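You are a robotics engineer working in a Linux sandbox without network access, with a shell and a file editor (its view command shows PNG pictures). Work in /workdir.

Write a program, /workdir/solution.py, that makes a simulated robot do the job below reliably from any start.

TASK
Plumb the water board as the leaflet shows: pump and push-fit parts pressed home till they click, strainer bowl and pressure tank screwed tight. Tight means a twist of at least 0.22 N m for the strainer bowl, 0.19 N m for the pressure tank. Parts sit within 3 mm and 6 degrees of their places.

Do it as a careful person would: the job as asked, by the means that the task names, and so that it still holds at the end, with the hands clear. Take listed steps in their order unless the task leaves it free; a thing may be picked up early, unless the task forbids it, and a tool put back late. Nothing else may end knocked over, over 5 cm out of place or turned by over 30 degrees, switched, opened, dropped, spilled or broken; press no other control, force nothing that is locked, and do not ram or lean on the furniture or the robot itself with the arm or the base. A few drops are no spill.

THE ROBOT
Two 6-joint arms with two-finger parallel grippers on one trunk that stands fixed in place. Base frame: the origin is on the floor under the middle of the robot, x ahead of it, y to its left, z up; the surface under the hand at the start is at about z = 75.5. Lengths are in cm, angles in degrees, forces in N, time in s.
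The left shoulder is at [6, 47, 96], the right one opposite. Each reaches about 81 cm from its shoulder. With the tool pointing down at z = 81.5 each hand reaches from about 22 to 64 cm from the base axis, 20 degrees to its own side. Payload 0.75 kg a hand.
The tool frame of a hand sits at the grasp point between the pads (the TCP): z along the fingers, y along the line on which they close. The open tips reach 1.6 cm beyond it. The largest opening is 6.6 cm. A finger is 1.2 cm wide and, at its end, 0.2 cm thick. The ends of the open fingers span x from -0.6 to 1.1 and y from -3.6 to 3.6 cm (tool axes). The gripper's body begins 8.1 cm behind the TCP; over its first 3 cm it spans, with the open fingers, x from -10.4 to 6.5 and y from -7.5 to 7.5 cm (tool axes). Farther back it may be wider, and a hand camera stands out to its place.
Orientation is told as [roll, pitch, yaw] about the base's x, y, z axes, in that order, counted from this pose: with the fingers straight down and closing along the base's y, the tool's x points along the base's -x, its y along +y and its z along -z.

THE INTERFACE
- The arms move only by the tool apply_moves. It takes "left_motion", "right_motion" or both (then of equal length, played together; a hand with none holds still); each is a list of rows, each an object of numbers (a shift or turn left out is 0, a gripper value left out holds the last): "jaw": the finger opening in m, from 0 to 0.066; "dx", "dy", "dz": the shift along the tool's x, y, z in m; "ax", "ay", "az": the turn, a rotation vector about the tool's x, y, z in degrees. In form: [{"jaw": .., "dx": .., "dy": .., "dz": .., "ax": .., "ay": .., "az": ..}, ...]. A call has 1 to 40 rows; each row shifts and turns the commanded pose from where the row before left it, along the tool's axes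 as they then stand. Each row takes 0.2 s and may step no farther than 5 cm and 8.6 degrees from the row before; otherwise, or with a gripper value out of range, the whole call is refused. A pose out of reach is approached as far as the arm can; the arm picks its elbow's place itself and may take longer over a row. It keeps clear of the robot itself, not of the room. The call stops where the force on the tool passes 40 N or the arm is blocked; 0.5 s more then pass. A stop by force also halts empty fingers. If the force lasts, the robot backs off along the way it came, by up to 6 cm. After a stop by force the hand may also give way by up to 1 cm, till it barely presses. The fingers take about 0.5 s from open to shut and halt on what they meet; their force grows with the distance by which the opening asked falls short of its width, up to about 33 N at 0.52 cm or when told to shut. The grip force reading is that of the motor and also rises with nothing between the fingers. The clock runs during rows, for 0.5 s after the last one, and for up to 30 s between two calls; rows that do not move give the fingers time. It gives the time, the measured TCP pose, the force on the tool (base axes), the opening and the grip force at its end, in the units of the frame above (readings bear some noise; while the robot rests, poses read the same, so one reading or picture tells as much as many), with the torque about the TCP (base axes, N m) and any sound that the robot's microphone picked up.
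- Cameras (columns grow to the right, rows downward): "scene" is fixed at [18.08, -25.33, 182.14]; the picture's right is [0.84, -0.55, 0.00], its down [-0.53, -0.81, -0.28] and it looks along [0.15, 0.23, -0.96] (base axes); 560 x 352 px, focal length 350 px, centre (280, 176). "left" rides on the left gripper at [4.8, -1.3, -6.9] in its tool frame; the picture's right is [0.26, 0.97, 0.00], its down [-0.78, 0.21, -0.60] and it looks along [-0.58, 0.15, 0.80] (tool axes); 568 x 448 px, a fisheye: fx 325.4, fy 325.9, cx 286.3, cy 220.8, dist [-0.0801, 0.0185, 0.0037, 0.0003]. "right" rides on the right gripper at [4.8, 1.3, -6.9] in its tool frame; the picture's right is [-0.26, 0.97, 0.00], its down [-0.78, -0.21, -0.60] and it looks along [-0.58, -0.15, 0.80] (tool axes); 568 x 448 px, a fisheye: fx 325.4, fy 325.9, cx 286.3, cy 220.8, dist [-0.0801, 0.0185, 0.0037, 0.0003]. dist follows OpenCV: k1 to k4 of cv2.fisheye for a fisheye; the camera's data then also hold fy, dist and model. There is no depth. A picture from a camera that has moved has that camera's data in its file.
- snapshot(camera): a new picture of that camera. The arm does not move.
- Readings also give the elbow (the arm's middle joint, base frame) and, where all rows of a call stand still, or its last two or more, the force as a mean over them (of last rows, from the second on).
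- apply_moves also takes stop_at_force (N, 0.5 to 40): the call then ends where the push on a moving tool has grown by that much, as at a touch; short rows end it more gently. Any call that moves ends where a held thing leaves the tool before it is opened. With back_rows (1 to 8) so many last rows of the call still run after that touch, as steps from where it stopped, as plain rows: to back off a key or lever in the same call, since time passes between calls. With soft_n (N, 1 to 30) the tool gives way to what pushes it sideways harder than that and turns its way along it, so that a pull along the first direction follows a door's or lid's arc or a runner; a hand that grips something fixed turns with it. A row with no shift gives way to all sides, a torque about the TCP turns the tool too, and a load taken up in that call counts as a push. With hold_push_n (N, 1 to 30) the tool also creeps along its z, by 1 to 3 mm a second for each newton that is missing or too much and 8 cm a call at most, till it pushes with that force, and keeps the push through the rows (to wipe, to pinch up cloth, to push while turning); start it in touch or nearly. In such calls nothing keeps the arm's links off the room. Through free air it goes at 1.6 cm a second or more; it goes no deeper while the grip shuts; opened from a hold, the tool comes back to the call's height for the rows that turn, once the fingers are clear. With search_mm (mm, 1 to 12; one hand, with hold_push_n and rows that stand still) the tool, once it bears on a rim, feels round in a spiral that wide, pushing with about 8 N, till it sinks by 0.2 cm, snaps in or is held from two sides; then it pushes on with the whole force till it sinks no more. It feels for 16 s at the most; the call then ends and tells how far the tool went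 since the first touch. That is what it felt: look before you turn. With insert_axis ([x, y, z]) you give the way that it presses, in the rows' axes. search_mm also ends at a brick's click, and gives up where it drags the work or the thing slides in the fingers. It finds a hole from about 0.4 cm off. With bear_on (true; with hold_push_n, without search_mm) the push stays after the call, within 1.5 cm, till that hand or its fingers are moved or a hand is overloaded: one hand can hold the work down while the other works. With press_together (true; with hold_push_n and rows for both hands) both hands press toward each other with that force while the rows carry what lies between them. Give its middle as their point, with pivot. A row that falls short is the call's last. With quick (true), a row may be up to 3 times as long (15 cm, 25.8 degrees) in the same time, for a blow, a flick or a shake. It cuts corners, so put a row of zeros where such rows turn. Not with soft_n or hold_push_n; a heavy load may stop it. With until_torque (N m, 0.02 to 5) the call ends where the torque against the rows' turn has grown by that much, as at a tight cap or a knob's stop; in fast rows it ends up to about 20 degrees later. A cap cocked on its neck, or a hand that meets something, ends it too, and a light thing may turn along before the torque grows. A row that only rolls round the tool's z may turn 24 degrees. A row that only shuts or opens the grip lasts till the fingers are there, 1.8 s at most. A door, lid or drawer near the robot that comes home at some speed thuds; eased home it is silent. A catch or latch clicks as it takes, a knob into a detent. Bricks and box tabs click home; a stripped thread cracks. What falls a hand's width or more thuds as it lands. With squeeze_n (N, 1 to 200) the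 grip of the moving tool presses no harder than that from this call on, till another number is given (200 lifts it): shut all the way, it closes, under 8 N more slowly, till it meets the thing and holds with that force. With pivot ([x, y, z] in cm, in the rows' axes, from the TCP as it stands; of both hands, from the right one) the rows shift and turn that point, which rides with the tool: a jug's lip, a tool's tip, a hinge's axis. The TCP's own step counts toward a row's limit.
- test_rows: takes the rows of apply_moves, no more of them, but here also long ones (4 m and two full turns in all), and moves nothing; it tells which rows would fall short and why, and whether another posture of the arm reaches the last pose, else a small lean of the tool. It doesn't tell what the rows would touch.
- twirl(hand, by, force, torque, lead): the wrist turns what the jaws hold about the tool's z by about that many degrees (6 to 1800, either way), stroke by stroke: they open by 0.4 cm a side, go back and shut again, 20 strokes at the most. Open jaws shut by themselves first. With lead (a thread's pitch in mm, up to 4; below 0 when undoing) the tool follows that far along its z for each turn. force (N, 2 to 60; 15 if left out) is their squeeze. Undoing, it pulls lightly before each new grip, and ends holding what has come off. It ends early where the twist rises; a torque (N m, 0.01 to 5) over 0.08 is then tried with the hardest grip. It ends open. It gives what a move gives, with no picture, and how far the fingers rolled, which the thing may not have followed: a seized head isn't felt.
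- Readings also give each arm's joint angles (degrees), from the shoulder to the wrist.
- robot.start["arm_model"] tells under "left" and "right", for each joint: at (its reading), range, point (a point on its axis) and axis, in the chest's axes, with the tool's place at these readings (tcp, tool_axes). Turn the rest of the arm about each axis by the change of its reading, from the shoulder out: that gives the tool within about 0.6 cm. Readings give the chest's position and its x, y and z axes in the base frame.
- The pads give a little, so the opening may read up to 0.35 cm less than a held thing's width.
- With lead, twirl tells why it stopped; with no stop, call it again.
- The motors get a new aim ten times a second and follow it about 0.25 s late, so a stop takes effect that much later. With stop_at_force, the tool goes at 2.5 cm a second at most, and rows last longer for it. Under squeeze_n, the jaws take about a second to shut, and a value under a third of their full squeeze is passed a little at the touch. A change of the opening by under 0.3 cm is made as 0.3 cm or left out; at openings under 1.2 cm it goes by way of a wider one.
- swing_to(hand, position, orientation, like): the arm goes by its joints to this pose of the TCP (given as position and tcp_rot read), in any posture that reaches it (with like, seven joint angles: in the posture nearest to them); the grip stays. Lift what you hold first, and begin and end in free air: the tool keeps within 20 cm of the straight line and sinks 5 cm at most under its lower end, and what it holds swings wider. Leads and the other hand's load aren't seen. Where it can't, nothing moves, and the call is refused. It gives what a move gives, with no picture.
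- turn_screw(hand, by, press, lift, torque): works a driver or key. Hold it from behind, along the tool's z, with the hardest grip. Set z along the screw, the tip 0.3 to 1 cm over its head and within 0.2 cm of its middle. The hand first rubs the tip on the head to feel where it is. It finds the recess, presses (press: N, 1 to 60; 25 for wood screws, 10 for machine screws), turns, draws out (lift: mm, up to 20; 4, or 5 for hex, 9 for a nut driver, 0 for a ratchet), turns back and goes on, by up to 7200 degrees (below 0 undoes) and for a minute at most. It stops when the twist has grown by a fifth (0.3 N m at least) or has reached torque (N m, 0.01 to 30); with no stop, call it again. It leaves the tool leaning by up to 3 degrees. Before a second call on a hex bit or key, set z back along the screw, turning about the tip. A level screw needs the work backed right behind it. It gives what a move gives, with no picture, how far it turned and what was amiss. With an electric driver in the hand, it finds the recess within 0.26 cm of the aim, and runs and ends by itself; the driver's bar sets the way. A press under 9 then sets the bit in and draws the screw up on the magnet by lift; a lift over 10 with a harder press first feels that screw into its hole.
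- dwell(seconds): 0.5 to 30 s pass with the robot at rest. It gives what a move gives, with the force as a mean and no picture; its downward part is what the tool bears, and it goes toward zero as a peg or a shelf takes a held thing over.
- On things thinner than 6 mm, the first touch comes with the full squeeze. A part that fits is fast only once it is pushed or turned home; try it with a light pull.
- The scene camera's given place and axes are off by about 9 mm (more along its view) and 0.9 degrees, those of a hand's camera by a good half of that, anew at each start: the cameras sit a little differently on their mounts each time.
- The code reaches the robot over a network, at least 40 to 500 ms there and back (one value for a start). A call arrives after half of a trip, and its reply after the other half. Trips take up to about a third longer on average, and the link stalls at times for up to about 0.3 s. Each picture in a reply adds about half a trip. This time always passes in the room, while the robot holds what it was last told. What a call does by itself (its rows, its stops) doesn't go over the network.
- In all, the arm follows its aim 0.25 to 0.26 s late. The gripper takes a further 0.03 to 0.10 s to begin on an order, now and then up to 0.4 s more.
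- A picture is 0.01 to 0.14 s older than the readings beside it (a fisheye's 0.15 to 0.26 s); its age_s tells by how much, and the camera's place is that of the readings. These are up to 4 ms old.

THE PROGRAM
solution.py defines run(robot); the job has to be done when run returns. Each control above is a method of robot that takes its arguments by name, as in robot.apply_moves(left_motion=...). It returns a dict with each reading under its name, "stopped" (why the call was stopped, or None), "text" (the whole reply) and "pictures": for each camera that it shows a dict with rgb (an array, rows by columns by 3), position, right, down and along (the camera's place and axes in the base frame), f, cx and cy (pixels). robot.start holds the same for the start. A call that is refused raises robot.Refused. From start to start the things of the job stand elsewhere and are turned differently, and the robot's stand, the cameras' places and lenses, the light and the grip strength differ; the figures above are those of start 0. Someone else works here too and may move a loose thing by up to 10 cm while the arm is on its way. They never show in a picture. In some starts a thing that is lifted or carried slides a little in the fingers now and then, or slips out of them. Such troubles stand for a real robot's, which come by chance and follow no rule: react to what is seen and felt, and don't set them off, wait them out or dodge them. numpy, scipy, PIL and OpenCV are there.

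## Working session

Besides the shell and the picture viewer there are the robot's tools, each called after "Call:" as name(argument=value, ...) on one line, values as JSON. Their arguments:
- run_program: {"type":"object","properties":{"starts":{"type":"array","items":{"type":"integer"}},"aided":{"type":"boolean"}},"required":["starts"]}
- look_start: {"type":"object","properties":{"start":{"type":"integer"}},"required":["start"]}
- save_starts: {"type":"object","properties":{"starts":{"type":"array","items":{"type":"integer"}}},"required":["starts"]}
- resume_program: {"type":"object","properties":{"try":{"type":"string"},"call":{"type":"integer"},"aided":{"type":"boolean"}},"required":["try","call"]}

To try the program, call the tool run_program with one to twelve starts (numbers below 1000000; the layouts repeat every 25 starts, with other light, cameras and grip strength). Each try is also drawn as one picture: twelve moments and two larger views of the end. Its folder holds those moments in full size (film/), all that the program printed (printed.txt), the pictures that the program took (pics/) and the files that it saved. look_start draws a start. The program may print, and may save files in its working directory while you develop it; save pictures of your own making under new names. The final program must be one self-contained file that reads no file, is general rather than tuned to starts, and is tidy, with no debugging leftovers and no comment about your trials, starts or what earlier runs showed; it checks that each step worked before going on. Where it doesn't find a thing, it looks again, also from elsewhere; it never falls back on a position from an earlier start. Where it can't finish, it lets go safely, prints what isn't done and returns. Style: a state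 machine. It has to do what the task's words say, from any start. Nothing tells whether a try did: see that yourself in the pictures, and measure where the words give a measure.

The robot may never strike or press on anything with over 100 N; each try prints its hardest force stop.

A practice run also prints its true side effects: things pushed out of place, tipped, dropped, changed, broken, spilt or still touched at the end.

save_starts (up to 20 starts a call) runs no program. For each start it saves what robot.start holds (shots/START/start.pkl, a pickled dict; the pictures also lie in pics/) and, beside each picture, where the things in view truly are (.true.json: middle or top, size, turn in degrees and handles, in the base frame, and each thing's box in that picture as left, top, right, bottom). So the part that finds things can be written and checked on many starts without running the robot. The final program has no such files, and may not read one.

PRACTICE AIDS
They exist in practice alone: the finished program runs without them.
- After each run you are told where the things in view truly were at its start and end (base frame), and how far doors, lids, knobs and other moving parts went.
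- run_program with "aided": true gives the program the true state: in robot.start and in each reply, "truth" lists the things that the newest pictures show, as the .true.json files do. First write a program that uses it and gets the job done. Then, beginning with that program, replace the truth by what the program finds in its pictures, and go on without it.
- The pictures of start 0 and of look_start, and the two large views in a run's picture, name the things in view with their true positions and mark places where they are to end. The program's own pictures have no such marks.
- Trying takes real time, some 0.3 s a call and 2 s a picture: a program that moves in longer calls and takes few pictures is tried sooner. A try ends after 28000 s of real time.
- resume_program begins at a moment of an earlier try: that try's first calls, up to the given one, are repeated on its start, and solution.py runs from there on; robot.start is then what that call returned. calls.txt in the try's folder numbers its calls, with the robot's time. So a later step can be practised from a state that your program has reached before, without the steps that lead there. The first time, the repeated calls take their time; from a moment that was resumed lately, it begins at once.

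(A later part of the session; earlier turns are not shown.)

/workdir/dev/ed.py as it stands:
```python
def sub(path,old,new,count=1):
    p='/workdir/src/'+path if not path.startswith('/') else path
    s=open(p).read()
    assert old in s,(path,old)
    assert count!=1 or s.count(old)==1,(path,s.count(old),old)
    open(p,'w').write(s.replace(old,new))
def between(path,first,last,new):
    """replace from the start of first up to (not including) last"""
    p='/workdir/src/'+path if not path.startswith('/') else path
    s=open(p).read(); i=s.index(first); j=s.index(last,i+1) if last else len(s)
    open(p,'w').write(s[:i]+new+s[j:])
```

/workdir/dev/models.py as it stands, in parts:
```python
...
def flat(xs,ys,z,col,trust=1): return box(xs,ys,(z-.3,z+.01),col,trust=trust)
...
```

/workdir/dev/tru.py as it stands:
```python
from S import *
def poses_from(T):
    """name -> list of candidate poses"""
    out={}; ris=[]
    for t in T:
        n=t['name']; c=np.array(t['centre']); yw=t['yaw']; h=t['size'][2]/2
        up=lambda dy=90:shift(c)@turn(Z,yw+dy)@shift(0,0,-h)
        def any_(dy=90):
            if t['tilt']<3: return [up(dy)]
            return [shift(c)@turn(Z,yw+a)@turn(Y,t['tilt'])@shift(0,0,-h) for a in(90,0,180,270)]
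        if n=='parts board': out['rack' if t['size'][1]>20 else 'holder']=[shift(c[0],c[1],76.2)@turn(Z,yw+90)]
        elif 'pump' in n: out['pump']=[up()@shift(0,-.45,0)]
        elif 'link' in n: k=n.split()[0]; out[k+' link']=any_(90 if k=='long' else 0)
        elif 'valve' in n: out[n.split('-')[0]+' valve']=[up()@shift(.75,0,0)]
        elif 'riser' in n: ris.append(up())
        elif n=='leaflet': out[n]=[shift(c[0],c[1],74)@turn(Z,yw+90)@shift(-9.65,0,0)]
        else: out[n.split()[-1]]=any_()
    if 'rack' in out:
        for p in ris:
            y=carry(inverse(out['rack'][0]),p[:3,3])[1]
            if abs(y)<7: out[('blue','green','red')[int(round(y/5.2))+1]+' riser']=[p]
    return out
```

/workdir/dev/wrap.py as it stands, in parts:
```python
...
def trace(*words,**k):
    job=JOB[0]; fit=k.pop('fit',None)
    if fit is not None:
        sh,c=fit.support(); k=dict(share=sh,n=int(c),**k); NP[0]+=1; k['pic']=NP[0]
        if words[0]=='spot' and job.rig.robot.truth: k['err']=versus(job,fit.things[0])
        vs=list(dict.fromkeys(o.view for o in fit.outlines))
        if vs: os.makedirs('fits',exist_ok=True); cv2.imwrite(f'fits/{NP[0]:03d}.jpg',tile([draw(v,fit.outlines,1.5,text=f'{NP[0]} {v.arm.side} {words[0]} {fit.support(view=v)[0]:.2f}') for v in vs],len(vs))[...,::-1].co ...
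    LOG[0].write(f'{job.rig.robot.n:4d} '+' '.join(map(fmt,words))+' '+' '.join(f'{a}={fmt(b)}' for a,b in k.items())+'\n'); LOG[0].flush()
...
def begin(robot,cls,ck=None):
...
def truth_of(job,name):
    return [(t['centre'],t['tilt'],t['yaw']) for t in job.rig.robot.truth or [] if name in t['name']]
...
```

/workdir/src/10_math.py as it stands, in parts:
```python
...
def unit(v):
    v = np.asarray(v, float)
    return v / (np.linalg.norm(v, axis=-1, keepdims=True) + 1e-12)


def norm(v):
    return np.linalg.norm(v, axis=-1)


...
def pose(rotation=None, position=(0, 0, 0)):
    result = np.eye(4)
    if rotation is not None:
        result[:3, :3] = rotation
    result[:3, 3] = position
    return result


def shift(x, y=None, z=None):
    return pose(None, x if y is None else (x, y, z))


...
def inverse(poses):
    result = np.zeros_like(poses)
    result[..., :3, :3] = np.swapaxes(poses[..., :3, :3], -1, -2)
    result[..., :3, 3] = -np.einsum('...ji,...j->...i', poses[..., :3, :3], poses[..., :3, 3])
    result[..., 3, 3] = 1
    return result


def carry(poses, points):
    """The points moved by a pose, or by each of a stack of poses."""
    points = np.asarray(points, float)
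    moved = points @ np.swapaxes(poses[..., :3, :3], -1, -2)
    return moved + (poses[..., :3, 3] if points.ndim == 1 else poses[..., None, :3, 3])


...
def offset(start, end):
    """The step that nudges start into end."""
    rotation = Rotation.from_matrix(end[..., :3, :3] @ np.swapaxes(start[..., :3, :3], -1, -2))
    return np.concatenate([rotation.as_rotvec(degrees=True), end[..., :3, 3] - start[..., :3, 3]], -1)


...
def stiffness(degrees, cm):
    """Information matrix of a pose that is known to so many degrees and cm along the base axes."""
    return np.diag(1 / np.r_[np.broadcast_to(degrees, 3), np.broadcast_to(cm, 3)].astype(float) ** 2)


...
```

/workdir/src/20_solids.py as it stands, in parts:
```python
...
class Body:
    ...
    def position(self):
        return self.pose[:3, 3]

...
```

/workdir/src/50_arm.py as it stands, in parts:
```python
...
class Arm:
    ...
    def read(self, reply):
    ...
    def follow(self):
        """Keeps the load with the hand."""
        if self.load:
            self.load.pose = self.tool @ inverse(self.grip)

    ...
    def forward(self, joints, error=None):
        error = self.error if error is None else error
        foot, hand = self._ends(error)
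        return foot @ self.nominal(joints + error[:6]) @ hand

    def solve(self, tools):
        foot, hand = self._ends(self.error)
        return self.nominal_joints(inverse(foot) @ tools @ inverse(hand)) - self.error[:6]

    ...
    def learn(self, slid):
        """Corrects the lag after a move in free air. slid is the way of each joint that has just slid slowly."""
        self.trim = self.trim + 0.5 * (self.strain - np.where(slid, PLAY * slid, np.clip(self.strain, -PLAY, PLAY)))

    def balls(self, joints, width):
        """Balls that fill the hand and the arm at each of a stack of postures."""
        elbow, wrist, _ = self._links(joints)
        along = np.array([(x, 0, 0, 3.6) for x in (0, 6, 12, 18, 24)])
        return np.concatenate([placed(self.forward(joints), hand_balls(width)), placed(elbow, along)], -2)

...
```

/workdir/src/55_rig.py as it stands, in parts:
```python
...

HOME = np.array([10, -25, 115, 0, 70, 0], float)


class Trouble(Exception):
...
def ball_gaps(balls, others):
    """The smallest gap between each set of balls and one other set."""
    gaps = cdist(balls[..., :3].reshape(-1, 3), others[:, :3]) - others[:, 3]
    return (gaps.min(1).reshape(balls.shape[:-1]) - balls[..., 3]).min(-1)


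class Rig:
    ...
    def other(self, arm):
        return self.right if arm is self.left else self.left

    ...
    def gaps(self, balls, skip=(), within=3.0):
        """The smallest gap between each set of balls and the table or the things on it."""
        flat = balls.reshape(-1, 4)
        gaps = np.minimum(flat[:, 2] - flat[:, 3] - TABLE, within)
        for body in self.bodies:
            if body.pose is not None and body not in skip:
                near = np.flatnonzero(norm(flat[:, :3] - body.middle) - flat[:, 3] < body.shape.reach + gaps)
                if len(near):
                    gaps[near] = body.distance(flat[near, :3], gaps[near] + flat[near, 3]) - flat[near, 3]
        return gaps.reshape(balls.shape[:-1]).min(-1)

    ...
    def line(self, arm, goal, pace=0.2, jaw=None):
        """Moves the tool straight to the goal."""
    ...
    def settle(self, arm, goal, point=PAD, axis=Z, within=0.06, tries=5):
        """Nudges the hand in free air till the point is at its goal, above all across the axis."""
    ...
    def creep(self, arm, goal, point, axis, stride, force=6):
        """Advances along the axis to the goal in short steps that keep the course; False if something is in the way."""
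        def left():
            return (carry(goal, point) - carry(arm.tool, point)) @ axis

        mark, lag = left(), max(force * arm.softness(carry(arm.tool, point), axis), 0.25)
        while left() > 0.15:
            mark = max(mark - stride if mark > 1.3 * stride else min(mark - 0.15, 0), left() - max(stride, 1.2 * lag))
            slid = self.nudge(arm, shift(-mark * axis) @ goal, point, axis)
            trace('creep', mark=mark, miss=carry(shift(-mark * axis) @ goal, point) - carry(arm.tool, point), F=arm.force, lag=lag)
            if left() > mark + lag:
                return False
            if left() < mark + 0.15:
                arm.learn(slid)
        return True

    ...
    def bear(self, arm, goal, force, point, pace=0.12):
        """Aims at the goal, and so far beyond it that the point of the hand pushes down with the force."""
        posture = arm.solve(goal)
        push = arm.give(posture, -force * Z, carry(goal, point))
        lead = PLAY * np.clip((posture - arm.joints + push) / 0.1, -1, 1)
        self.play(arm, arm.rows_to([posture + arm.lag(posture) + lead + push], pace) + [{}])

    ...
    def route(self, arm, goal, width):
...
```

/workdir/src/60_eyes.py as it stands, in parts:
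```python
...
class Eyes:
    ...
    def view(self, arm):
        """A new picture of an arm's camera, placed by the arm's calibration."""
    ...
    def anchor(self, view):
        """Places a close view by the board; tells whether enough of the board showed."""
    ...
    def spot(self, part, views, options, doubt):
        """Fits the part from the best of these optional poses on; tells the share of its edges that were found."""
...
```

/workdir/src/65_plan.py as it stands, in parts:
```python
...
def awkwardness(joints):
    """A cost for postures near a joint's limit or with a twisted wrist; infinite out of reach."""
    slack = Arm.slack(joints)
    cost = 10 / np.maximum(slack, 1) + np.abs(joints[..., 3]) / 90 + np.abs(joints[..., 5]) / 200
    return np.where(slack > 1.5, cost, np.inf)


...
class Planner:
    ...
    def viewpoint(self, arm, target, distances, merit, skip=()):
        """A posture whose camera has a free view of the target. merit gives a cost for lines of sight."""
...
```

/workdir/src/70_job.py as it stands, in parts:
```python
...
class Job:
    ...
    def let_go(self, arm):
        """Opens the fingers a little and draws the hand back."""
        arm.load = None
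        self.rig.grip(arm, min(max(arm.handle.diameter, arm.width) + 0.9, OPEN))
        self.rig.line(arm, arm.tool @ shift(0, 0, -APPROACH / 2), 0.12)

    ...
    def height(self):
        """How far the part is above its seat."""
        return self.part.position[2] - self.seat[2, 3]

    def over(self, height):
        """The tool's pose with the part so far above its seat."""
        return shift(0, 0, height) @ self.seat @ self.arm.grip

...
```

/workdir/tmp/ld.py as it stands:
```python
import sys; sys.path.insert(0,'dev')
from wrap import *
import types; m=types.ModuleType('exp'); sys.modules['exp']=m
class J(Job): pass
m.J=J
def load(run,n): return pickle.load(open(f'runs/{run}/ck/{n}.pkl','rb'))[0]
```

```bash
cd /workdir; python3 - <<'E'
import sys; sys.path.insert(0,'dev')
from ed import *
sub('50_arm.py',"self.trim + 0.5 * (self.strain","self.trim + 0.3 * (self.strain")
sub('55_rig.py',"""            if left() > mark + lag:
                return False""","""            if left() > mark + lag or (axis[2] < -0.9 and arm.force[2] > 11 and left() > mark + 0.1):
                return False""")
sub('65_plan.py',"""    cost = 10 / np.maximum(slack, 1) + np.abs(joints[..., 3]) / 90 + np.abs(joints[..., 5]) / 200
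""","""    stretch = np.maximum(75 - joints[..., 2], 0) / 30
    cost = 10 / np.maximum(slack, 1) + np.abs(joints[..., 3]) / 90 + np.abs(joints[..., 5]) / 200 + stretch ** 2
""")
sub('65_plan.py','"""A cost for postures near a joint\'s limit or with a twisted wrist;','"""A cost for postures that are stretched out, twisted or near a joint\'s limit;')
E
python3 - <<'E'
import numpy as np
for q in (17,30,45,60,75,90,110):
    a=np.radians(q-90+78.69); print(q, np.sqrt(30.59**2+900+2*30.59*30*np.cos(a)).round(1))
E
cat > dev/exp.py <<'E'
from wrap import *
import wrap as W
class J(Job):
    def show(self,tag):
        arm,part,rig=self.arm,self.part,self.rig
        trace(tag,h=self.height(),xy=part.position[:2]-self.seat[:2,3],tilt=offset(self.seat,part.pose)[:3],F=arm.force,w=arm.width,s=rig.heard); rig.heard=''
    def enter(self):
        arm,part,rig=self.arm,self.part,self.rig; tip=carry(inverse(arm.grip),(0,0,0))
        self.show('start')
        for i in range(10):
            O=shift(*(0.09*np.sqrt(i)*np.array([np.cos(2.4*i),np.sin(2.4*i)])),0)
            if i: rig.line(arm,O@self.over(part.depth+.5),.08)
            rig.settle(arm,O@self.over(part.depth+.35),tip); self.show(f'over {i}')
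            ok=rig.creep(arm,O@self.over(max(part.depth-.8,.25)),tip,-Z,.3) or self.height()<part.depth-.4; self.show(f'crept {ok}')
            if ok: break
        try:
          if ok:
            ok=rig.creep(arm,self.over(0.1),tip,-Z,.4); self.show(f'crept {ok}')
            if part.joint=='push':
              for F in (12,16,20,24,27,30,33,36):
                rig.bear(arm,self.over(max(self.height()-.1,0)),F,tip); h=rig.heard; self.show(f'F{F}')
                if h: break
              rig.bear(arm,arm.tool,0,tip); self.show('relaxed')
        except Trouble as e: trace(str(e)[:80],rig.heard)
        self.let_go(arm)
        v=self.eyes.view(arm); self.eyes.anchor(v); self.eyes.spot(part,[v],part.pose[None],stiffness(3,.3)); self.show('final'); trace(truth_of(self,part.name.split()[0]))
        part.fitted=True
        return self.choose
def run(robot):
    job,state=begin(robot,J); state=getattr(job,state)
    for p in job.parts: p.fitted=p.name in('bowl','tank','stop')
    while state:
        W.enter(job,state)
        try: state=state()
        except Trouble as e:
            trace('TROUBLE',str(e)); job.part.fitted=True
            if job.arm and job.arm.load: break
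            state=job.choose
E
```

```text
17 60.5
30 59.8
45 58.0
60 55.2
75 51.5
90 46.9
110 39.5
```

```bash
cd /workdir; sed -i 's|joints\[..., 2\], 0) / 30|joints[..., 2], 0) / 24|' src/65_plan.py; grep -n "stretch =" src/65_plan.py; python3 -c "
import sys; sys.path.insert(0,'dev'); import exp"
```

```text
15:    stretch = np.maximum(75 - joints[..., 2], 0) / 24
```

Call:
run_program(starts=[0], aided=true)

```text
start 0: the program ran to its end; ended at 99 s after 55 calls; force stops 0; side effects: water pump is still touched; picture: runs/030_start0/film.png
truly, at the start (base frame, cm): sealing ring middle [38.0, 33.0, 77.2], turned -90.0 degrees; strainer screen middle [46.2, 22.2, 76.0], turned -139.0 degrees; water pump middle [32.1, -33.2, 77.2], turned -70.0 degrees; strainer bowl middle [31.0, 36.5, 78.6], turned -90.0 degrees; long link pipe middle [49.1, -37.1, 77.0], turned -83.0 degrees; short link pipe middle [57.7, -31.5, 77.0], turned -83.0 degrees; pressure tank middle [64.8, -24.3, 76.8], turned -35.0 degrees; pressure gauge middle [39.3, 47.3, 76.4], turned -74.0 degrees; blanking stop middle [53.1, 48.1, 74.9], turned 56.0 degrees; riser pipe middle [46.0, 27.3, 77.5], turned -90.0 degrees; riser pipe middle [46.0, 37.7, 77.5], turned -90.0 degrees; riser pipe middle [46.0, 32.5, 77.5], turned -90.0 degrees; blue-handled stop valve middle [53.3, 32.5, 79.0], turned -90.0 degrees; red-handled stop valve middle [53.3, 27.3, 79.0], turned -90.0 degrees; green-handled stop valve middle [53.3, 37.7, 79.0], turned -90.0 degrees; parts board middle [42.5, 32.5, 75.9], turned -90.0 degrees
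truly, at the end (base frame, cm): sealing ring middle [38.0, 33.0, 77.2], turned -90.0 degrees; strainer screen middle [46.2, 22.2, 76.0], turned -139.0 degrees; water pump middle [38.2, -3.0, 82.3], turned -90.0 degrees; strainer bowl middle [31.0, 36.5, 78.6], turned -90.0 degrees; long link pipe middle [49.1, -37.1, 77.0], turned -83.0 degrees; short link pipe middle [57.7, -31.5, 77.0], turned -83.0 degrees; pressure tank middle [64.8, -24.3, 76.8], turned -35.0 degrees; pressure gauge middle [39.3, 47.3, 76.4], turned -74.0 degrees; blanking stop middle [53.1, 48.1, 74.9], turned 56.0 degrees; riser pipe middle [46.0, 27.3, 77.5], turned -90.0 degrees; riser pipe middle [46.0, 37.7, 77.5], turned -90.0 degrees; riser pipe middle [46.0, 32.5, 77.5], turned -90.0 degrees; blue-handled stop valve middle [53.3, 32.5, 79.0], turned -90.0 degrees; red-handled stop valve middle [53.3, 27.3, 79.0], turned -90.0 degrees; green-handled stop valve middle [53.3, 37.7, 79.0], turned -90.0 degrees; parts board middle [42.5, 32.5, 75.9], turned -90.0 degrees
```

```bash
cd /workdir; cat > tmp/lg.sh <<'E'
#!/bin/bash
# usage: lg.sh RUN [from] [to]
awk -v a=${2:-0} -v b=${3:-999999} '$1>=a && $1<=b' /workdir/runs/$1*/log.txt | grep -v "^ *[0-9]* \(settle\|creep\|anchor\) " | sed 's/ share=/ /; s/ step=/ /; s/0\.\([0-9]\)/.\1/g'
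E
chmod +x tmp/lg.sh; tmp/lg.sh 030 | grep -v " spot " | head -150
```

```text
   0 == survey None t=.00 cpu=.49
  42 mount 1.00 n=111 [.09 .02 .15 -.47 -.60 -.65] pic=1
  42 mount 1.00 n=129 [-.01 .03 .25 .11 -.65 .22] pic=2
  42 == choose None t=46.30 cpu=35.55
  42 == pick pump t=46.30 cpu=35.55
  51 gripped miss=[-.16 .25 -.08 -.07 -.01 -.00] width=4.86 wanted=4.88
  52 == inspect pump t=91.80 cpu=36.60
  53 == align pump t=91.80 cpu=36.76
  55 TROUBLE the left arm fell short 
```

```bash
cd /workdir; tail -4 runs/030_start0/moves.txt | cut -c1-700; tail -5 runs/030_start0/calls.txt | cut -c1-300; python3 - <<'E'
exec(open('tmp/ld.py').read())
j=load('030_start0',53); arm=j.arm; other=j.rig.left; part=j.part; self=j
arm.joints=arm.solve(self.over(part.depth + HOVER)); arm.follow()
mouth = self.seat[:3, 3] + (part.depth + 0.5) * Z
closing = self.over(0)[:3, 1]
q=self.planner.viewpoint(other, mouth, (14, 18, 23, 29, 36),lambda sights: norm(sights) / 6 - 4 * (unit(sights) @ closing) ** 2 + 4 * unit(sights)[:, 2] ** 2, [part])
print(q, other.joints, other.forward(q), arm.joints)
print(ball_gaps(other.balls(q,6.6),arm.balls(arm.joints,5)))
print(j.rig.route(other,q,6.6))
E
```

```text
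51 right 2 t87.8 [31.91, -32.6, 78.15] F[0.1, 0.1, 7.9] T[-0.09, 0.24, 0.01] w4.86 g32.5 None {"right joints allow a turn about the tool's z of": [250.0, -90.0]}
52 right 17 t91.8 [31.87, -32.65, 82.11] F[0.6, -0.4, -16.0] T[0.14, -0.35, 0.05] w4.86 g33.4 None {"right joints allow a turn about the tool's z of": [250.0, -90.0]}
54 right 10 t94.6 [38.04, -2.16, 83.2] F[-13.0, -19.4, -5.4] T[0.27, -0.25, 0.0] w4.86 g33.1 None {"right joints allow a turn about the tool's z of": [200.0, -140.0]}
55 left 18 t98.8 [25.48, 0.7, 85.53] F[-0.8, 11.1, 3.7] T[0.09, -0.14, 0.26] w6.6 g0.1 None {'left hand out of reach, approached as far as the arm can': "row 17 (row 17: the arm would meet the robot's body; short by 2.0 cm and 1.0 degrees)", "left joints allow a turn about the tool's z of": [0.0, -90.0]}
51 87.8 s apply_moves
52 91.8 s apply_moves
53 91.8 s snapshot
54 94.6 s apply_moves
55 98.8 s apply_moves
[ 86.7   40.55  93.29 -71.28  62.89  82.82] [  9.74 -25.97 115.13  -0.17  70.4   -0.3 ] [[-0.33  0.42  0.85 25.77]
 [ 0.73  0.68 -0.05  0.3 ]
 [-0.6   0.6  -0.53 83.97]
 [ 0.    0.    0.    1.  ]] [ 53.92  46.83  60.56   0.5   70.87 -33.59]
6.353350912067491
[[ 86.7   34.55  97.29 -71.28  64.09  82.82]
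 [ 86.7   40.55  93.29 -71.28  62.89  82.82]]
```

View /workdir/runs/030_start0/film.png

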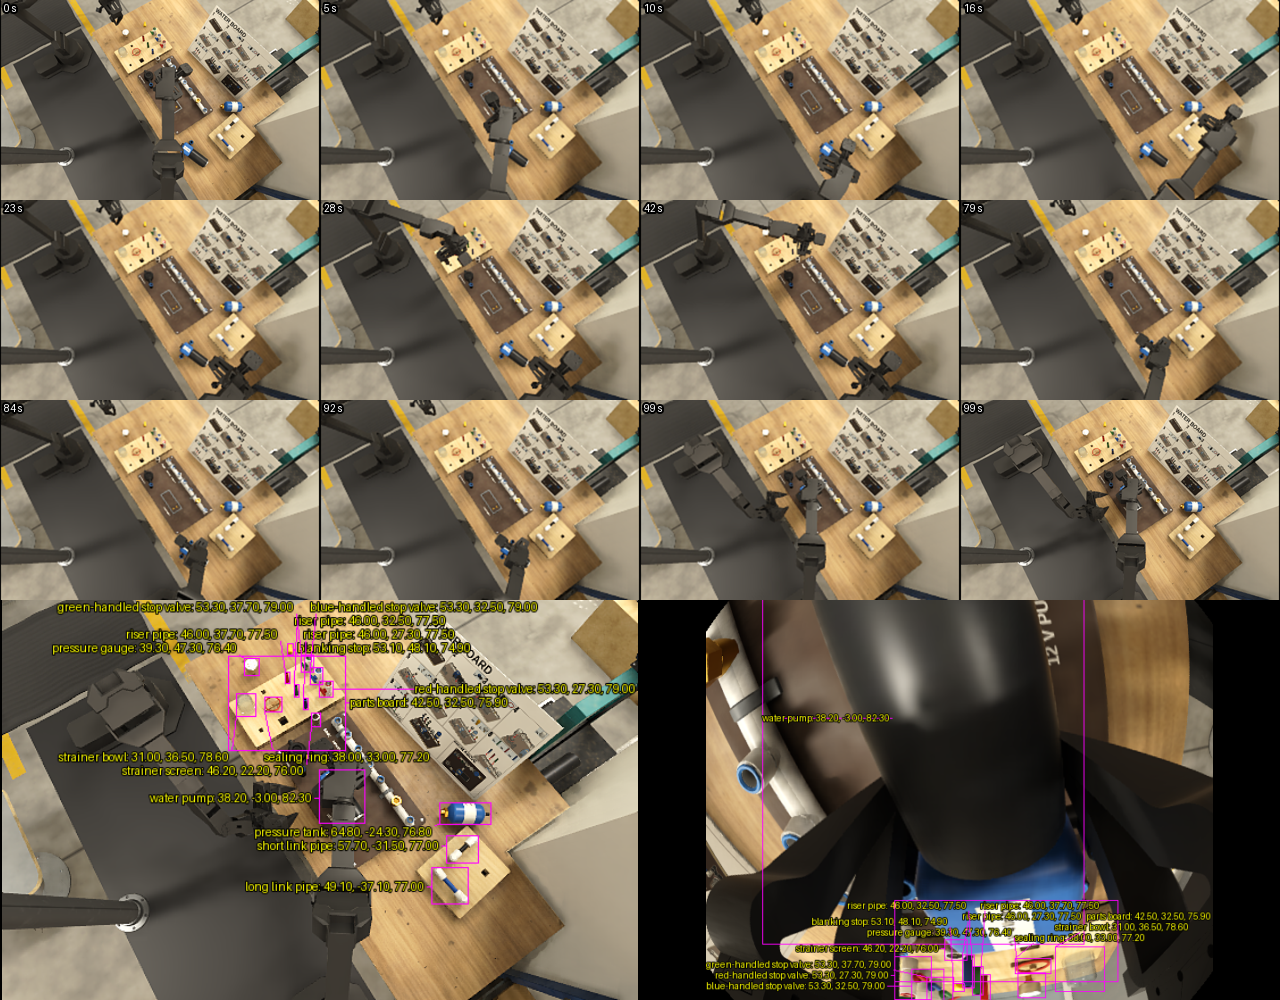

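```bash
cd /workdir; ls -l --time-style=full-iso runs/030_start0 runs/030_start0/ck runs/030_start0/pics | awk '{print $7,$9}' | cut -c1-8,19- | sort | awk 'NR<4 || NR%6==0'
python3 - <<'E'
import sys; sys.path.insert(0,'dev')
from ed import *
sub('55_rig.py',"""        \"\"\"The smallest gap between each set of balls and the table or the things on it.\"\"\"""","""        \"\"\"The smallest gap between each set of balls and the trunk, the table or the things on it.\"\"\"""")
sub('55_rig.py',"gaps = np.minimum(flat[:, 2] - flat[:, 3] - TABLE, within)","gaps = np.minimum(np.minimum(flat[:, 2] - TABLE, norm(flat[:, :2]) - TRUNK) - flat[:, 3], within)")
sub('55_rig.py',"HOME = np.array([10, -25, 115, 0, 70, 0], float)\n","HOME = np.array([10, -25, 115, 0, 70, 0], float)\nTRUNK = 10.0                             # how far the arms stay from the base's axis\n")
E
```

```text
 
 
 
 
00:00:00 000_right.png
00:00:00 004_right.png
00:00:00 011_right.png
00:00:00 019_right.png
00:00:00 026_left.png
00:00:00 034_left.png
00:00:00 041_left.png
00:00:00 048_left.png
00:00:00 063_right.png
03:51:01 42.pkl
03:52:23 log.txt
```

```bash
cd /workdir; sed -i "s/begin(robot,J)/begin(robot,J,('030_start0',53))/" dev/exp.py; python3 -c "
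import sys; sys.path.insert(0,'dev'); import exp"
```

```text
(no output)
```

Call:
resume_program(try="030_start0", call=53, aided=true)

```text
start 0: the program ran to its end; ended at 217 s after 100 calls; force stops 0; side effects: none; picture: runs/031_start0/film.png
truly, at the start (base frame, cm): sealing ring middle [38.0, 33.0, 77.2], turned -90.0 degrees; strainer screen middle [46.2, 22.2, 76.0], turned -139.0 degrees; water pump middle [32.1, -33.2, 77.2], turned -70.0 degrees; strainer bowl middle [31.0, 36.5, 78.6], turned -90.0 degrees; long link pipe middle [49.1, -37.1, 77.0], turned -83.0 degrees; short link pipe middle [57.7, -31.5, 77.0], turned -83.0 degrees; pressure tank middle [64.8, -24.3, 76.8], turned -35.0 degrees; pressure gauge middle [39.3, 47.3, 76.4], turned -74.0 degrees; blanking stop middle [53.1, 48.1, 74.9], turned 56.0 degrees; riser pipe middle [46.0, 27.3, 77.5], turned -90.0 degrees; riser pipe middle [46.0, 37.7, 77.5], turned -90.0 degrees; riser pipe middle [46.0, 32.5, 77.5], turned -90.0 degrees; blue-handled stop valve middle [53.3, 32.5, 79.0], turned -90.0 degrees; red-handled stop valve middle [53.3, 27.3, 79.0], turned -90.0 degrees; green-handled stop valve middle [53.3, 37.7, 79.0], turned -90.0 degrees; parts board middle [42.5, 32.5, 75.9], turned -90.0 degrees
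truly, at the end (base frame, cm): sealing ring middle [38.2, 33.1, 77.5], turned -90.0 degrees; strainer screen middle [36.0, 16.0, 80.2], turned -99.0 degrees; water pump middle [38.5, -3.3, 78.7], turned -90.0 degrees; strainer bowl middle [31.0, 36.5, 78.6], turned -90.0 degrees; long link pipe middle [49.1, -37.1, 77.0], turned -83.0 degrees; short link pipe middle [57.7, -31.5, 77.0], turned -83.0 degrees; pressure tank middle [64.8, -24.3, 76.8], turned -35.0 degrees; pressure gauge middle [39.3, 47.3, 76.4], turned -74.0 degrees; blanking stop middle [53.1, 48.1, 74.9], turned 56.0 degrees; riser pipe middle [46.0, 27.3, 77.5], turned -90.0 degrees; riser pipe middle [46.0, 37.7, 77.5], turned -90.0 degrees; riser pipe middle [46.0, 32.5, 77.5], turned -90.0 degrees; blue-handled stop valve middle [53.4, 32.5, 79.0], turned -90.0 degrees; red-handled stop valve middle [53.4, 27.3, 79.0], turned -90.0 degrees; green-handled stop valve middle [53.4, 37.7, 79.0], turned -90.0 degrees; parts board middle [42.5, 32.5, 75.9], turned -90.0 degrees
```

```bash
cd /workdir; tmp/lg.sh 031 | grep -v " spot " | cut -c1-130 | head -190
```

```text
  53 == align pump t=91.80 cpu=.49
  64 == enter pump t=105.10 cpu=1.77
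  64 start h=1.29 xy=[.05 .01] tilt=[-.20 .04 .13] F=[-13.20 -17.70 -4.90] w=4.86 s=
  64 over 0 h=1.29 xy=[.05 .01] tilt=[-.20 .04 .13] F=[-13.20 -17.70 -4.90] w=4.86 s=
  71 crept False h=.53 xy=[.08 -.04] tilt=[.08 -.05 -.21] F=[.60 -2.80 12.70] w=4.86 s=
  77 over 1 h=.92 xy=[-.14 -.07] tilt=[-.29 .11 .04] F=[1.10 2.00 -13.80] w=4.86 s=
  84 crept False h=.67 xy=[.13 .11] tilt=[.62 -.22 -.01] F=[-16.00 -24.20 6.40] w=4.86 s=
  90 over 2 h=1.21 xy=[-.04 -.11] tilt=[.32 -.10 .27] F=[-2.00 -3.10 -13.00] w=4.86 s=
  93 crept True h=.33 xy=[.01 -.12] tilt=[1.06 -.76 .10] F=[12.60 18.00 -6.10] w=4.86 s=
  98 crept False h=.68 xy=[.17 .07] tilt=[.40 -.18 .22] F=[-2.40 -5.50 9.80] w=4.86 s=
  99 F12 h=.12 xy=[-.09 -.20] tilt=[-.45 .32 .15] F=[-2.90 -5.40 7.30] w=4.83 s=
 100 F16 h=.08 xy=[.00 -.14] tilt=[-.11 -.04 .19] F=[6.60 6.60 19.40] w=4.83 s=
 101 F20 h=.08 xy=[.01 -.13] tilt=[-.05 .05 .09] F=[-5.40 -9.40 22.00] w=4.83 s=
 102 F24 h=-.09 xy=[.02 -.12] tilt=[.07 -.04 .19] F=[3.70 4.00 25.20] w=4.77 s=
 103 F27 h=-.13 xy=[.01 -.12] tilt=[-.02 .03 .10] F=[-4.20 -6.70 25.20] w=4.74 s=
 104 F30 h=-.15 xy=[-.03 -.15] tilt=[-.05 .16 .15] F=[-.90 -2.20 26.60] w=4.74 s=
 105 F33 h=-.26 xy=[-.03 -.17] tilt=[-.08 .18 .34] F=[-1.40 -2.60 29.60] w=4.74 s=snap
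 106 relaxed h=-.21 xy=[-.06 -.18] tilt=[-.36 .25 .44] F=[-2.40 .60 -7.40] w=4.74 s=
 109 final h=.05 xy=[.04 -.02] tilt=[.39 -.30 .10] F=[-.80 -.10 -7.90] w=5.82 s=
 109 [([38.5, -3.3, 78.7], 0, -9.0)] 
 109 == choose pump t=155.60 cpu=2.46
 109 == pick screen t=155.60 cpu=2.46
 123 gripped miss=[-.16 .19 .16 -.12 -.01 -.11] width=2.31 wanted=2.30
 124 == inspect screen t=181.20 cpu=3.40
 125 == align screen t=181.20 cpu=3.47
 135 == enter screen t=194.50 cpu=4.27
 135 start h=1.44 xy=[.02 .01] tilt=[.06 .06 -.30] F=[-.20 .40 3.30] w=2.31 s=
 135 over 0 h=1.44 xy=[.02 .01] tilt=[.06 .06 -.30] F=[-.20 .40 3.30] w=2.31 s=
 139 crept True h=.29 xy=[-.00 -.06] tilt=[.12 .11 -.19] F=[1.50 -.90 4.60] w=2.31 s=
 140 crept True h=.15 xy=[.04 -.03] tilt=[.13 .01 .16] F=[2.50 -2.50 7.40] w=2.31 s=
 143 final h=.15 xy=[-.08 -.04] tilt=[-.33 -.12 .15] F=[-.70 -.30 -7.50] w=3.21 s=
 143 [([36.0, 16.0, 8.2], 0, -99.0)] 
 143 == choose screen t=203.50 cpu=4.59
 143 == pick ring t=203.50 cpu=4.60
 152 gripped miss=[.13 .08 .01 -.05 .04 -.00] width=4.98 wanted=5.00
 153 TROUBLE the left arm stopped in row 9 (left hand): the held thing left the tool; the commanded pose is now the measured one 
```

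```bash
cd /workdir; for r in 031_start0 024_start0; do ls -l --time-style=full-iso runs/$r/ck | awk 'NR>1{print $7,$9}' | cut -c1-8,19- | sort | tr '\n' ' '; echo; done; tmp/lg.sh 031 143; tail -12 runs/031_start0/moves.txt | cut -c1-200; awk '$1>=69 && $1<=99' runs/031_start0/log.txt | sed 's/0\.\([0-9]\)/.\1/g' | cut -c1-170
```

```text
03:57:08 53.pkl 03:57:43 64.pkl 03:59:50 109.pkl 04:00:56 124.pkl 04:00:58 125.pkl 04:01:34 135.pkl 04:01:57 143.pkl 
02:48:06 0.pkl 02:50:23 42.pkl 02:51:34 52.pkl 02:51:36 53.pkl 02:52:29 69.pkl 02:53:44 93.pkl 02:54:27 106.pkl 02:54:30 107.pkl 02:55:34 123.pkl 02:55:57 130.pkl 02:56:25 141.pkl 02:58:11 152.pkl 02:58:13 153.pkl 02:59:10 164.pkl 03:00:08 182.pkl 03:00:47 194.pkl 03:00:49 195.pkl 03:01:45 209.pkl 03:03:12 236.pkl 03:03:55 246.pkl 03:03:57 247.pkl 
 143 spot .99 n=42 [-.47 -.13 -.01 -.12 -.01 -.00] pic=19 err=[-.49 -.18 .05] tilt .4/0
 143 final h=.15 xy=[-.08 -.04] tilt=[-.33 -.12 .15] F=[-.70 -.30 -7.50] w=3.21 s=
 143 [([36.0, 16.0, 8.2], 0, -99.0)] 
 143 == choose screen t=203.50 cpu=4.59
 143 == pick ring t=203.50 cpu=4.60
 145 spot .99 n=75 [-.00 .03 -.00 -.06 .10 .01] pic=20 err=[-.33 -.09 -.23] tilt .1/0
 147 spot .99 n=76 [-.02 .08 -.84 .03 -.09 .13] pic=21 err=[-.30 -.18 -.10] tilt .1/0
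 152 gripped miss=[.13 .08 .01 -.05 .04 -.00] width=4.98 wanted=5.00
 153 TROUBLE the left arm stopped in row 9 (left hand): the held thing left the tool; the commanded pose is now the measured one 
139 left 1 t197.6 [36.1, 15.45, 82.27] F[1.5, -0.9, 4.6] T[0.24, 0.3, 0.01] w2.31 g9.2 None {"left joints allow a turn about the tool's z of": [170.0, -170.0]}
140 left 1 t198.3 [36.13, 15.48, 82.13] F[2.5, -2.5, 7.4] T[0.2, 0.3, 0.05] w2.31 g9.1 None {"left joints allow a turn about the tool's z of": [170.0, -170.0]}
141 left 2 t200.6 [36.09, 15.48, 82.14] F[-1.5, 0.7, -0.9] T[-0.19, -0.3, -0.04] w3.21 g0.0 None {"left joints allow a turn about the tool's z of": [170.0, -170.0]}
142 left 12 t203.5 [36.02, 15.62, 85.32] F[-0.7, -0.3, -7.5] T[-0.21, -0.3, -0.05] w3.21 g0.0 None {"left joints allow a turn about the tool's z of": [170.0, -170.0]}
144 left 6 t206.0 [38.2, 32.93, 84.41] F[-1.2, 1.1, 2.5] T[-0.08, -0.09, 0.07] w6.39 g0.0 None {"left joints allow a turn about the tool's z of": [170.0, -170.0]}
146 left 7 t208.2 [38.2, 32.74, 81.07] F[1.5, 1.4, 6.3] T[0.11, 0.36, 0.02] w6.39 g0.0 None {"left joints allow a turn about the tool's z of": [170.0, -170.0]}
148 left 2 t209.3 [38.27, 32.68, 80.61] F[-6.5, 1.9, 5.0] T[0.24, 0.31, 0.01] w6.39 g0.0 None {"left joints allow a turn about the tool's z of": [170.0, -180.0]}
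149 left 4 t210.7 [38.29, 32.69, 79.54] F[0.6, -1.0, 4.8] T[0.1, 0.26, 0.03] w6.39 g0.0 None {"left joints allow a turn about the tool's z of": [170.0, -180.0]}
150 left 3 t211.8 [38.34, 32.67, 78.79] F[0.7, -1.0, 5.2] T[0.14, 0.36, 0.09] w6.39 g0.0 None {"left joints allow a turn about the tool's z of": [170.0, -180.0]}
151 left 2 t212.8 [38.24, 32.69, 78.18] F[1.6, -1.3, 5.3] T[0.09, 0.3, 0.1] w6.39 g0.1 None {"left joints allow a turn about the tool's z of": [170.0, -180.0]}
152 left 2 t214.2 [38.24, 32.71, 78.08] F[2.7, -2.2, 7.9] T[0.19, 0.33, 0.0] w4.98 g9.4 None {"left joints allow a turn about the tool's z of": [170.0, -180.0]}
153 left 16 t216.8 [38.42, 32.73, 79.48] F[-1.1, -0.2, -0.1] T[-0.01, -0.08, -0.04] w4.74 g0.5 stopped in row 9 (left hand): the held thing left the tool; the commanded pose is now the measured one {"
  69 creep mark=-.16 miss=[-.07 .05 -.47] F=[-2.40 -3.40 6.00] lag=1.06
  70 creep mark=-.31 miss=[-.08 .05 -.61] F=[-1.20 -3.40 9.50] lag=1.06
  71 creep mark=-.46 miss=[-.08 .04 -.75] F=[.60 -2.80 12.70] lag=1.06
  71 crept False h=.53 xy=[.08 -.04] tilt=[.08 -.05 -.21] F=[.60 -2.80 12.70] w=4.86 s=
  72 settle miss=[.03 .24 .44] tilt=.61 strain=[.25 -1.76 -.34 -.08 .28 .07] trim=[-.03 -.30 .07 .15 -.22 -.06]
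  73 settle miss=[-.02 .10 .29] tilt=.39 strain=[.21 -1.45 -.13 -.14 -.36 .23] trim=[.01 -.43 .14 .12 -.27 -.04]
  74 settle miss=[.06 .07 .49] tilt=.13 strain=[.15 -1.34 -.03 -.14 .23 .22] trim=[.01 -.51 .00 .09 -.06 -.01]
  75 settle miss=[.21 .15 .40] tilt=.56 strain=[.01 -1.39 -.43 .07 .21 .02] trim=[-.04 -.61 -.05 .16 -.08 -.08]
  76 settle miss=[.22 .07 .27] tilt=.39 strain=[-.25 -1.29 -.43 .14 .21 -.31] trim=[-.09 -.67 -.11 .18 -.08 -.14]
  77 over 1 h=.92 xy=[-.14 -.07] tilt=[-.29 .11 .04] F=[1.10 2.00 -13.80] w=4.86 s=
  78 creep mark=.37 miss=[-.05 -.09 -.15] F=[14.40 2.50 -9.60] lag=1.05
  79 creep mark=0 miss=[-.13 .03 -.39] F=[13.10 18.00 -7.90] lag=1.05
  80 creep mark=-.15 miss=[-.12 .03 -.51] F=[12.50 15.80 -4.10] lag=1.05
  81 creep mark=-.30 miss=[-.16 -.03 -.72] F=[-12.80 -17.50 -.80] lag=1.05
  82 creep mark=-.45 miss=[-.19 -.04 -.88] F=[-13.20 -19.60 .50] lag=1.05
  83 creep mark=-.60 miss=[-.20 -.05 -1.03] F=[-16.20 -23.90 5.10] lag=1.05
  84 creep mark=-.75 miss=[-.20 -.05 -1.17] F=[-16.00 -24.20 6.40] lag=1.05
  84 crept False h=.67 xy=[.13 .11] tilt=[.62 -.22 -.01] F=[-16.00 -24.20 6.40] w=4.86 s=
  85 settle miss=[-.14 -.33 -.14] tilt=.84 strain=[.14 -1.16 -.26 -.29 1.05 .18] trim=[-.10 -.72 -.09 .21 -.11 -.14]
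  86 settle miss=[.10 .12 .12] tilt=.11 strain=[.12 -1.07 -.01 -.08 .39 .07] trim=[-.10 -.72 -.23 .20 -.05 -.14]
  87 settle miss=[-.00 -.13 -.29] tilt=.41 strain=[.13 -.99 .01 -.23 -.06 .05] trim=[-.10 -.72 -.09 .14 -.18 -.04]
  88 settle miss=[-.06 -.05 -.02] tilt=.49 strain=[.11 -.96 .27 -.01 -.10 .22] trim=[-.10 -.72 -.10 .17 -.11 -.02]
  89 settle miss=[.08 .13 .12] tilt=.18 strain=[.09 -.95 .08 .14 .28 .03] trim=[-.10 -.72 -.20 .19 -.10 -.08]
  90 over 2 h=1.21 xy=[-.04 -.11] tilt=[.32 -.10 .27] F=[-2.00 -3.10 -13.00] w=4.86 s=
  91 creep mark=.66 miss=[-.01 -.16 -.09] F=[12.10 17.60 -9.50] lag=1.06
  92 creep mark=.36 miss=[-.01 .03 -.02] F=[13.00 17.80 -9.90] lag=1.06
  93 creep mark=0 miss=[-.00 -.01 -.08] F=[12.60 18.00 -6.10] lag=1.06
  93 crept True h=.33 xy=[.01 -.12] tilt=[1.06 -.76 .10] F=[12.60 18.00 -6.10] w=4.86 s=
  94 creep mark=0 miss=[-.11 -.04 -.56] F=[-14.00 -19.10 -1.20] lag=1.06
  95 creep mark=-.15 miss=[-.14 -.06 -.70] F=[-7.90 -11.80 -.10] lag=1.06
  96 creep mark=-.30 miss=[-.16 -.07 -.86] F=[-16.50 -24.20 2.90] lag=1.06
  97 creep mark=-.45 miss=[-.16 -.06 -1.04] F=[-12.80 -19.10 4.70] lag=1.06
  98 creep mark=-.60 miss=[-.17 -.07 -1.18] F=[-2.40 -5.50 9.80] lag=1.06
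  98 crept False h=.68 xy=[.17 .07] tilt=[.40 -.18 .22] F=[-2.40 -5.50 9.80] w=4.86 s=
  99 F12 h=.12 xy=[-.09 -.20] tilt=[-.45 .32 .15] F=[-2.90 -5.40 7.30] w=4.83 s=
```

```bash
cd /workdir; ls runs/031_start0/film runs/031_start0/pics | tail -30 | tr '\n' ' '; python3 - <<'E'
import cv2,numpy as np
a=cv2.imread('runs/031_start0/film.png'); print(a.shape)
cv2.imwrite('tmp/a.png',np.hstack([a[600:,640:],cv2.resize(cv2.imread('runs/031_start0/fits/021.jpg'),(507,400))]))
E
```

```text
068_right.json 068_right.png 069_left.json 069_left.png 071_right.json 071_right.png 072_left.json 072_left.png 129_right.json 129_right.png 133_left.json 133_left.png 135_left.json 135_left.png 147_left.json 147_left.png 151_left.json 151_left.png 152_right.json 152_right.png 156_left.json 156_left.png 158_right.json 158_right.png 168_left.json 168_left.png 170_left.json 170_left.png 172_left.json 172_left.png (1000, 1280, 3)
```

View /workdir/tmp/a.png

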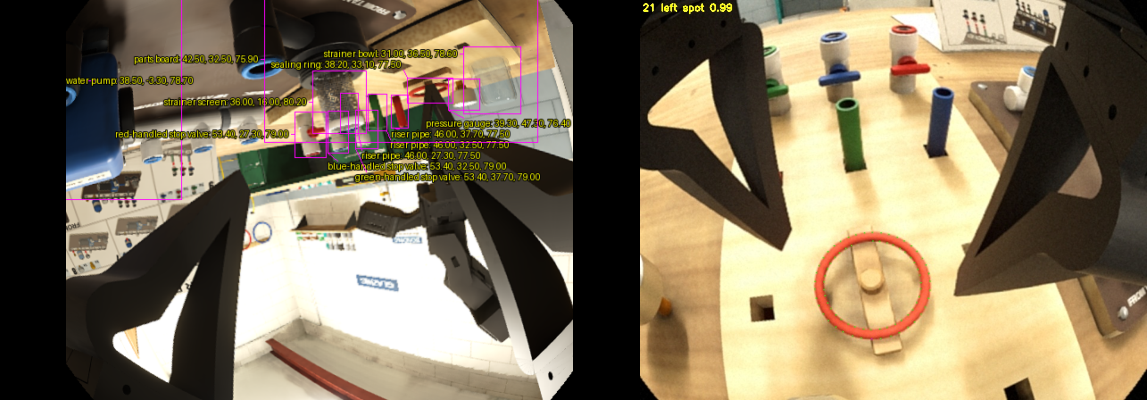

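```bash
cd /workdir; python3 - <<'E'
import json,glob
for s in range(25):
    T={}
    for f in glob.glob(f'shots/{s}/pics/*.true.json'):
        d=json.load(open(f)); d=[v for v in d.values() if isinstance(v,list)][0]
        for t in d: T[t['name']+(str(t['centre']) if 'riser' in t['name'] or 'parts b' in t['name'] else '')]=t
    o=[]
    for k,n in (('water board','B'),('pump','P'),('screen','sc'),('ring','ri'),('bowl','bo'),('short','sl'),('long','ll'),('tank','T'),('blanking','st'),('gauge','g')):
        t=[t for a,t in T.items() if k in a and (k!='ring' or 'sealing' in a)]
        if t: t=t[0]; o.append(f"{n}({t['centre'][0]:.0f},{t['centre'][1]:.0f}){'/%d'%t['tilt'] if t['tilt']>5 else ''}")
    print(s,' '.join(o), 'Rtilt',[t['tilt'] for a,t in T.items() if ('riser' in a or 'valve' in a) and t['tilt']>5])
E
```

```text
0 P(32,-33) sc(46,22) ri(38,33) bo(31,36) sl(58,-32) ll(49,-37) T(65,-24)/90 st(53,48)/90 g(39,47) Rtilt []
1 P(41,-40) sc(62,48) ri(45,32) bo(38,36) sl(61,-23) ll(60,-36) T(37,-25)/90 st(72,41)/90 g(76,28) Rtilt []
2 P(41,-39) sc(36,21) ri(50,27) bo(43,30) sl(71,-12)/90 ll(57,-35) T(67,-39) st(36,7)/90 g(51,40) Rtilt []
3 P(35,-50) sc(66,7) ri(43,18) bo(36,22) sl(58,-43) ll(32,-33)/90 T(62,-37)/98 st(50,29)/90 g(31,-4) Rtilt []
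4 P(37,-30) sc(64,4) ri(42,32) bo(35,36) sl(71,-29)/90 ll(66,-16)/90 T(58,-36) st(64,18)/90 g(46,46) Rtilt []
5 P(35,-50) sc(64,12) ri(43,19) bo(37,23) sl(67,-48) ll(32,-27)/90 T(70,-32)/90 st(34,4)/90 g(68,35) Rtilt []
6 P(33,-21) sc(28,59) ri(44,44) bo(37,48) sl(57,-13) ll(50,-24) T(59,-29) st(29,23)/90 g(60,25) Rtilt []
7 P(40,-27) sc(56,33) ri(48,46) bo(42,50) sl(69,-13) ll(55,-23) T(75,-21)/90 st(33,46)/90 g(76,34) Rtilt []
8 P(35,-35) sc(65,12) ri(40,33) bo(33,36) sl(57,-26) ll(48,-32) T(72,-29)/90 st(51,47)/90 g(67,26) Rtilt []
9 P(34,-36) sc(31,15) ri(43,33) bo(36,36) sl(53,-22) ll(66,-19)/90 T(75,-31)/90 st(46,44)/90 g(45,21) Rtilt []
10 P(35,-32) sc(77,32) ri(44,41) bo(37,45) sl(66,-32) ll(38,-13) T(64,-14)/96 st(32,28)/90 g(66,27) Rtilt []
11 P(40,-31) sc(36,21) ri(48,33) bo(41,36) sl(73,-33)/90 ll(67,-17) T(64,-36) st(71,47)/90 g(37,14) Rtilt []
12 P(31,-33) sc(54,51) ri(43,34) bo(36,37) sl(60,-12)/90 ll(44,-32) T(56,-28)/90 st(57,21)/90 g(30,8) Rtilt []
13 P(34,-27) sc(31,17) ri(43,38) bo(36,42) sl(63,-11) ll(52,-34) T(72,-33)/90 st(71,37)/90 g(42,52) Rtilt []
14 P(35,-34) sc(32,18) ri(42,36) bo(35,40) sl(68,10)/90 ll(53,-31) T(72,-33)/90 st(72,32)/90 g(32,26) Rtilt []
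15 P(36,-36) sc(30,-14) ri(44,33) bo(36,36) sl(67,-19)/90 ll(50,-39) T(71,-39)/90 st(76,42)/90 g(66,15) Rtilt []
16 P(39,-32) sc(33,38) ri(49,38) bo(42,42) sl(60,-32) ll(68,-12)/90 T(72,-40)/90 st(37,24)/90 g(32,12) Rtilt []
17 P(41,-37) sc(69,13) ri(45,32) bo(38,36) sl(71,-16)/90 ll(40,-22)/90 T(78,-34)/90 st(37,14)/90 g(51,45) Rtilt []
18 P(36,-44) sc(60,30) ri(42,18) bo(35,22) sl(69,-43)/90 ll(48,-48) T(73,-26)/90 st(71,17)/90 g(42,33) Rtilt []
19 P(42,-32) sc(58,55) ri(44,37) bo(38,41) sl(58,-16) ll(54,-30) T(75,-32)/96 st(29,29)/90 g(29,13) Rtilt []
20 P(37,-28) sc(41,54) ri(43,38) bo(36,42) sl(66,-11)/90 ll(52,-33) T(72,-35)/90 st(31,16)/90 g(61,50) Rtilt []
21 P(36,-48) sc(71,-19) ri(41,18) bo(34,21) sl(59,-46) ll(51,-52) T(71,-36)/90 st(61,32)/90 g(68,7) Rtilt []
22 P(35,-32) sc(64,22) ri(43,38) bo(36,42) sl(65,-15)/90 ll(36,-17)/90 T(67,-30)/90 st(63,16)/90 g(39,54) Rtilt []
23 P(38,-33) sc(49,45) ri(48,33) bo(41,36) sl(69,-18)/90 ll(52,-34) T(63,-38) st(57,22)/90 g(41,50) Rtilt []
24 P(35,-51) sc(54,33) ri(44,17) bo(37,20) sl(68,-43) ll(29,-26)/90 T(68,-23)/90 st(40,33)/90 g(63,-7)/90 Rtilt []
```

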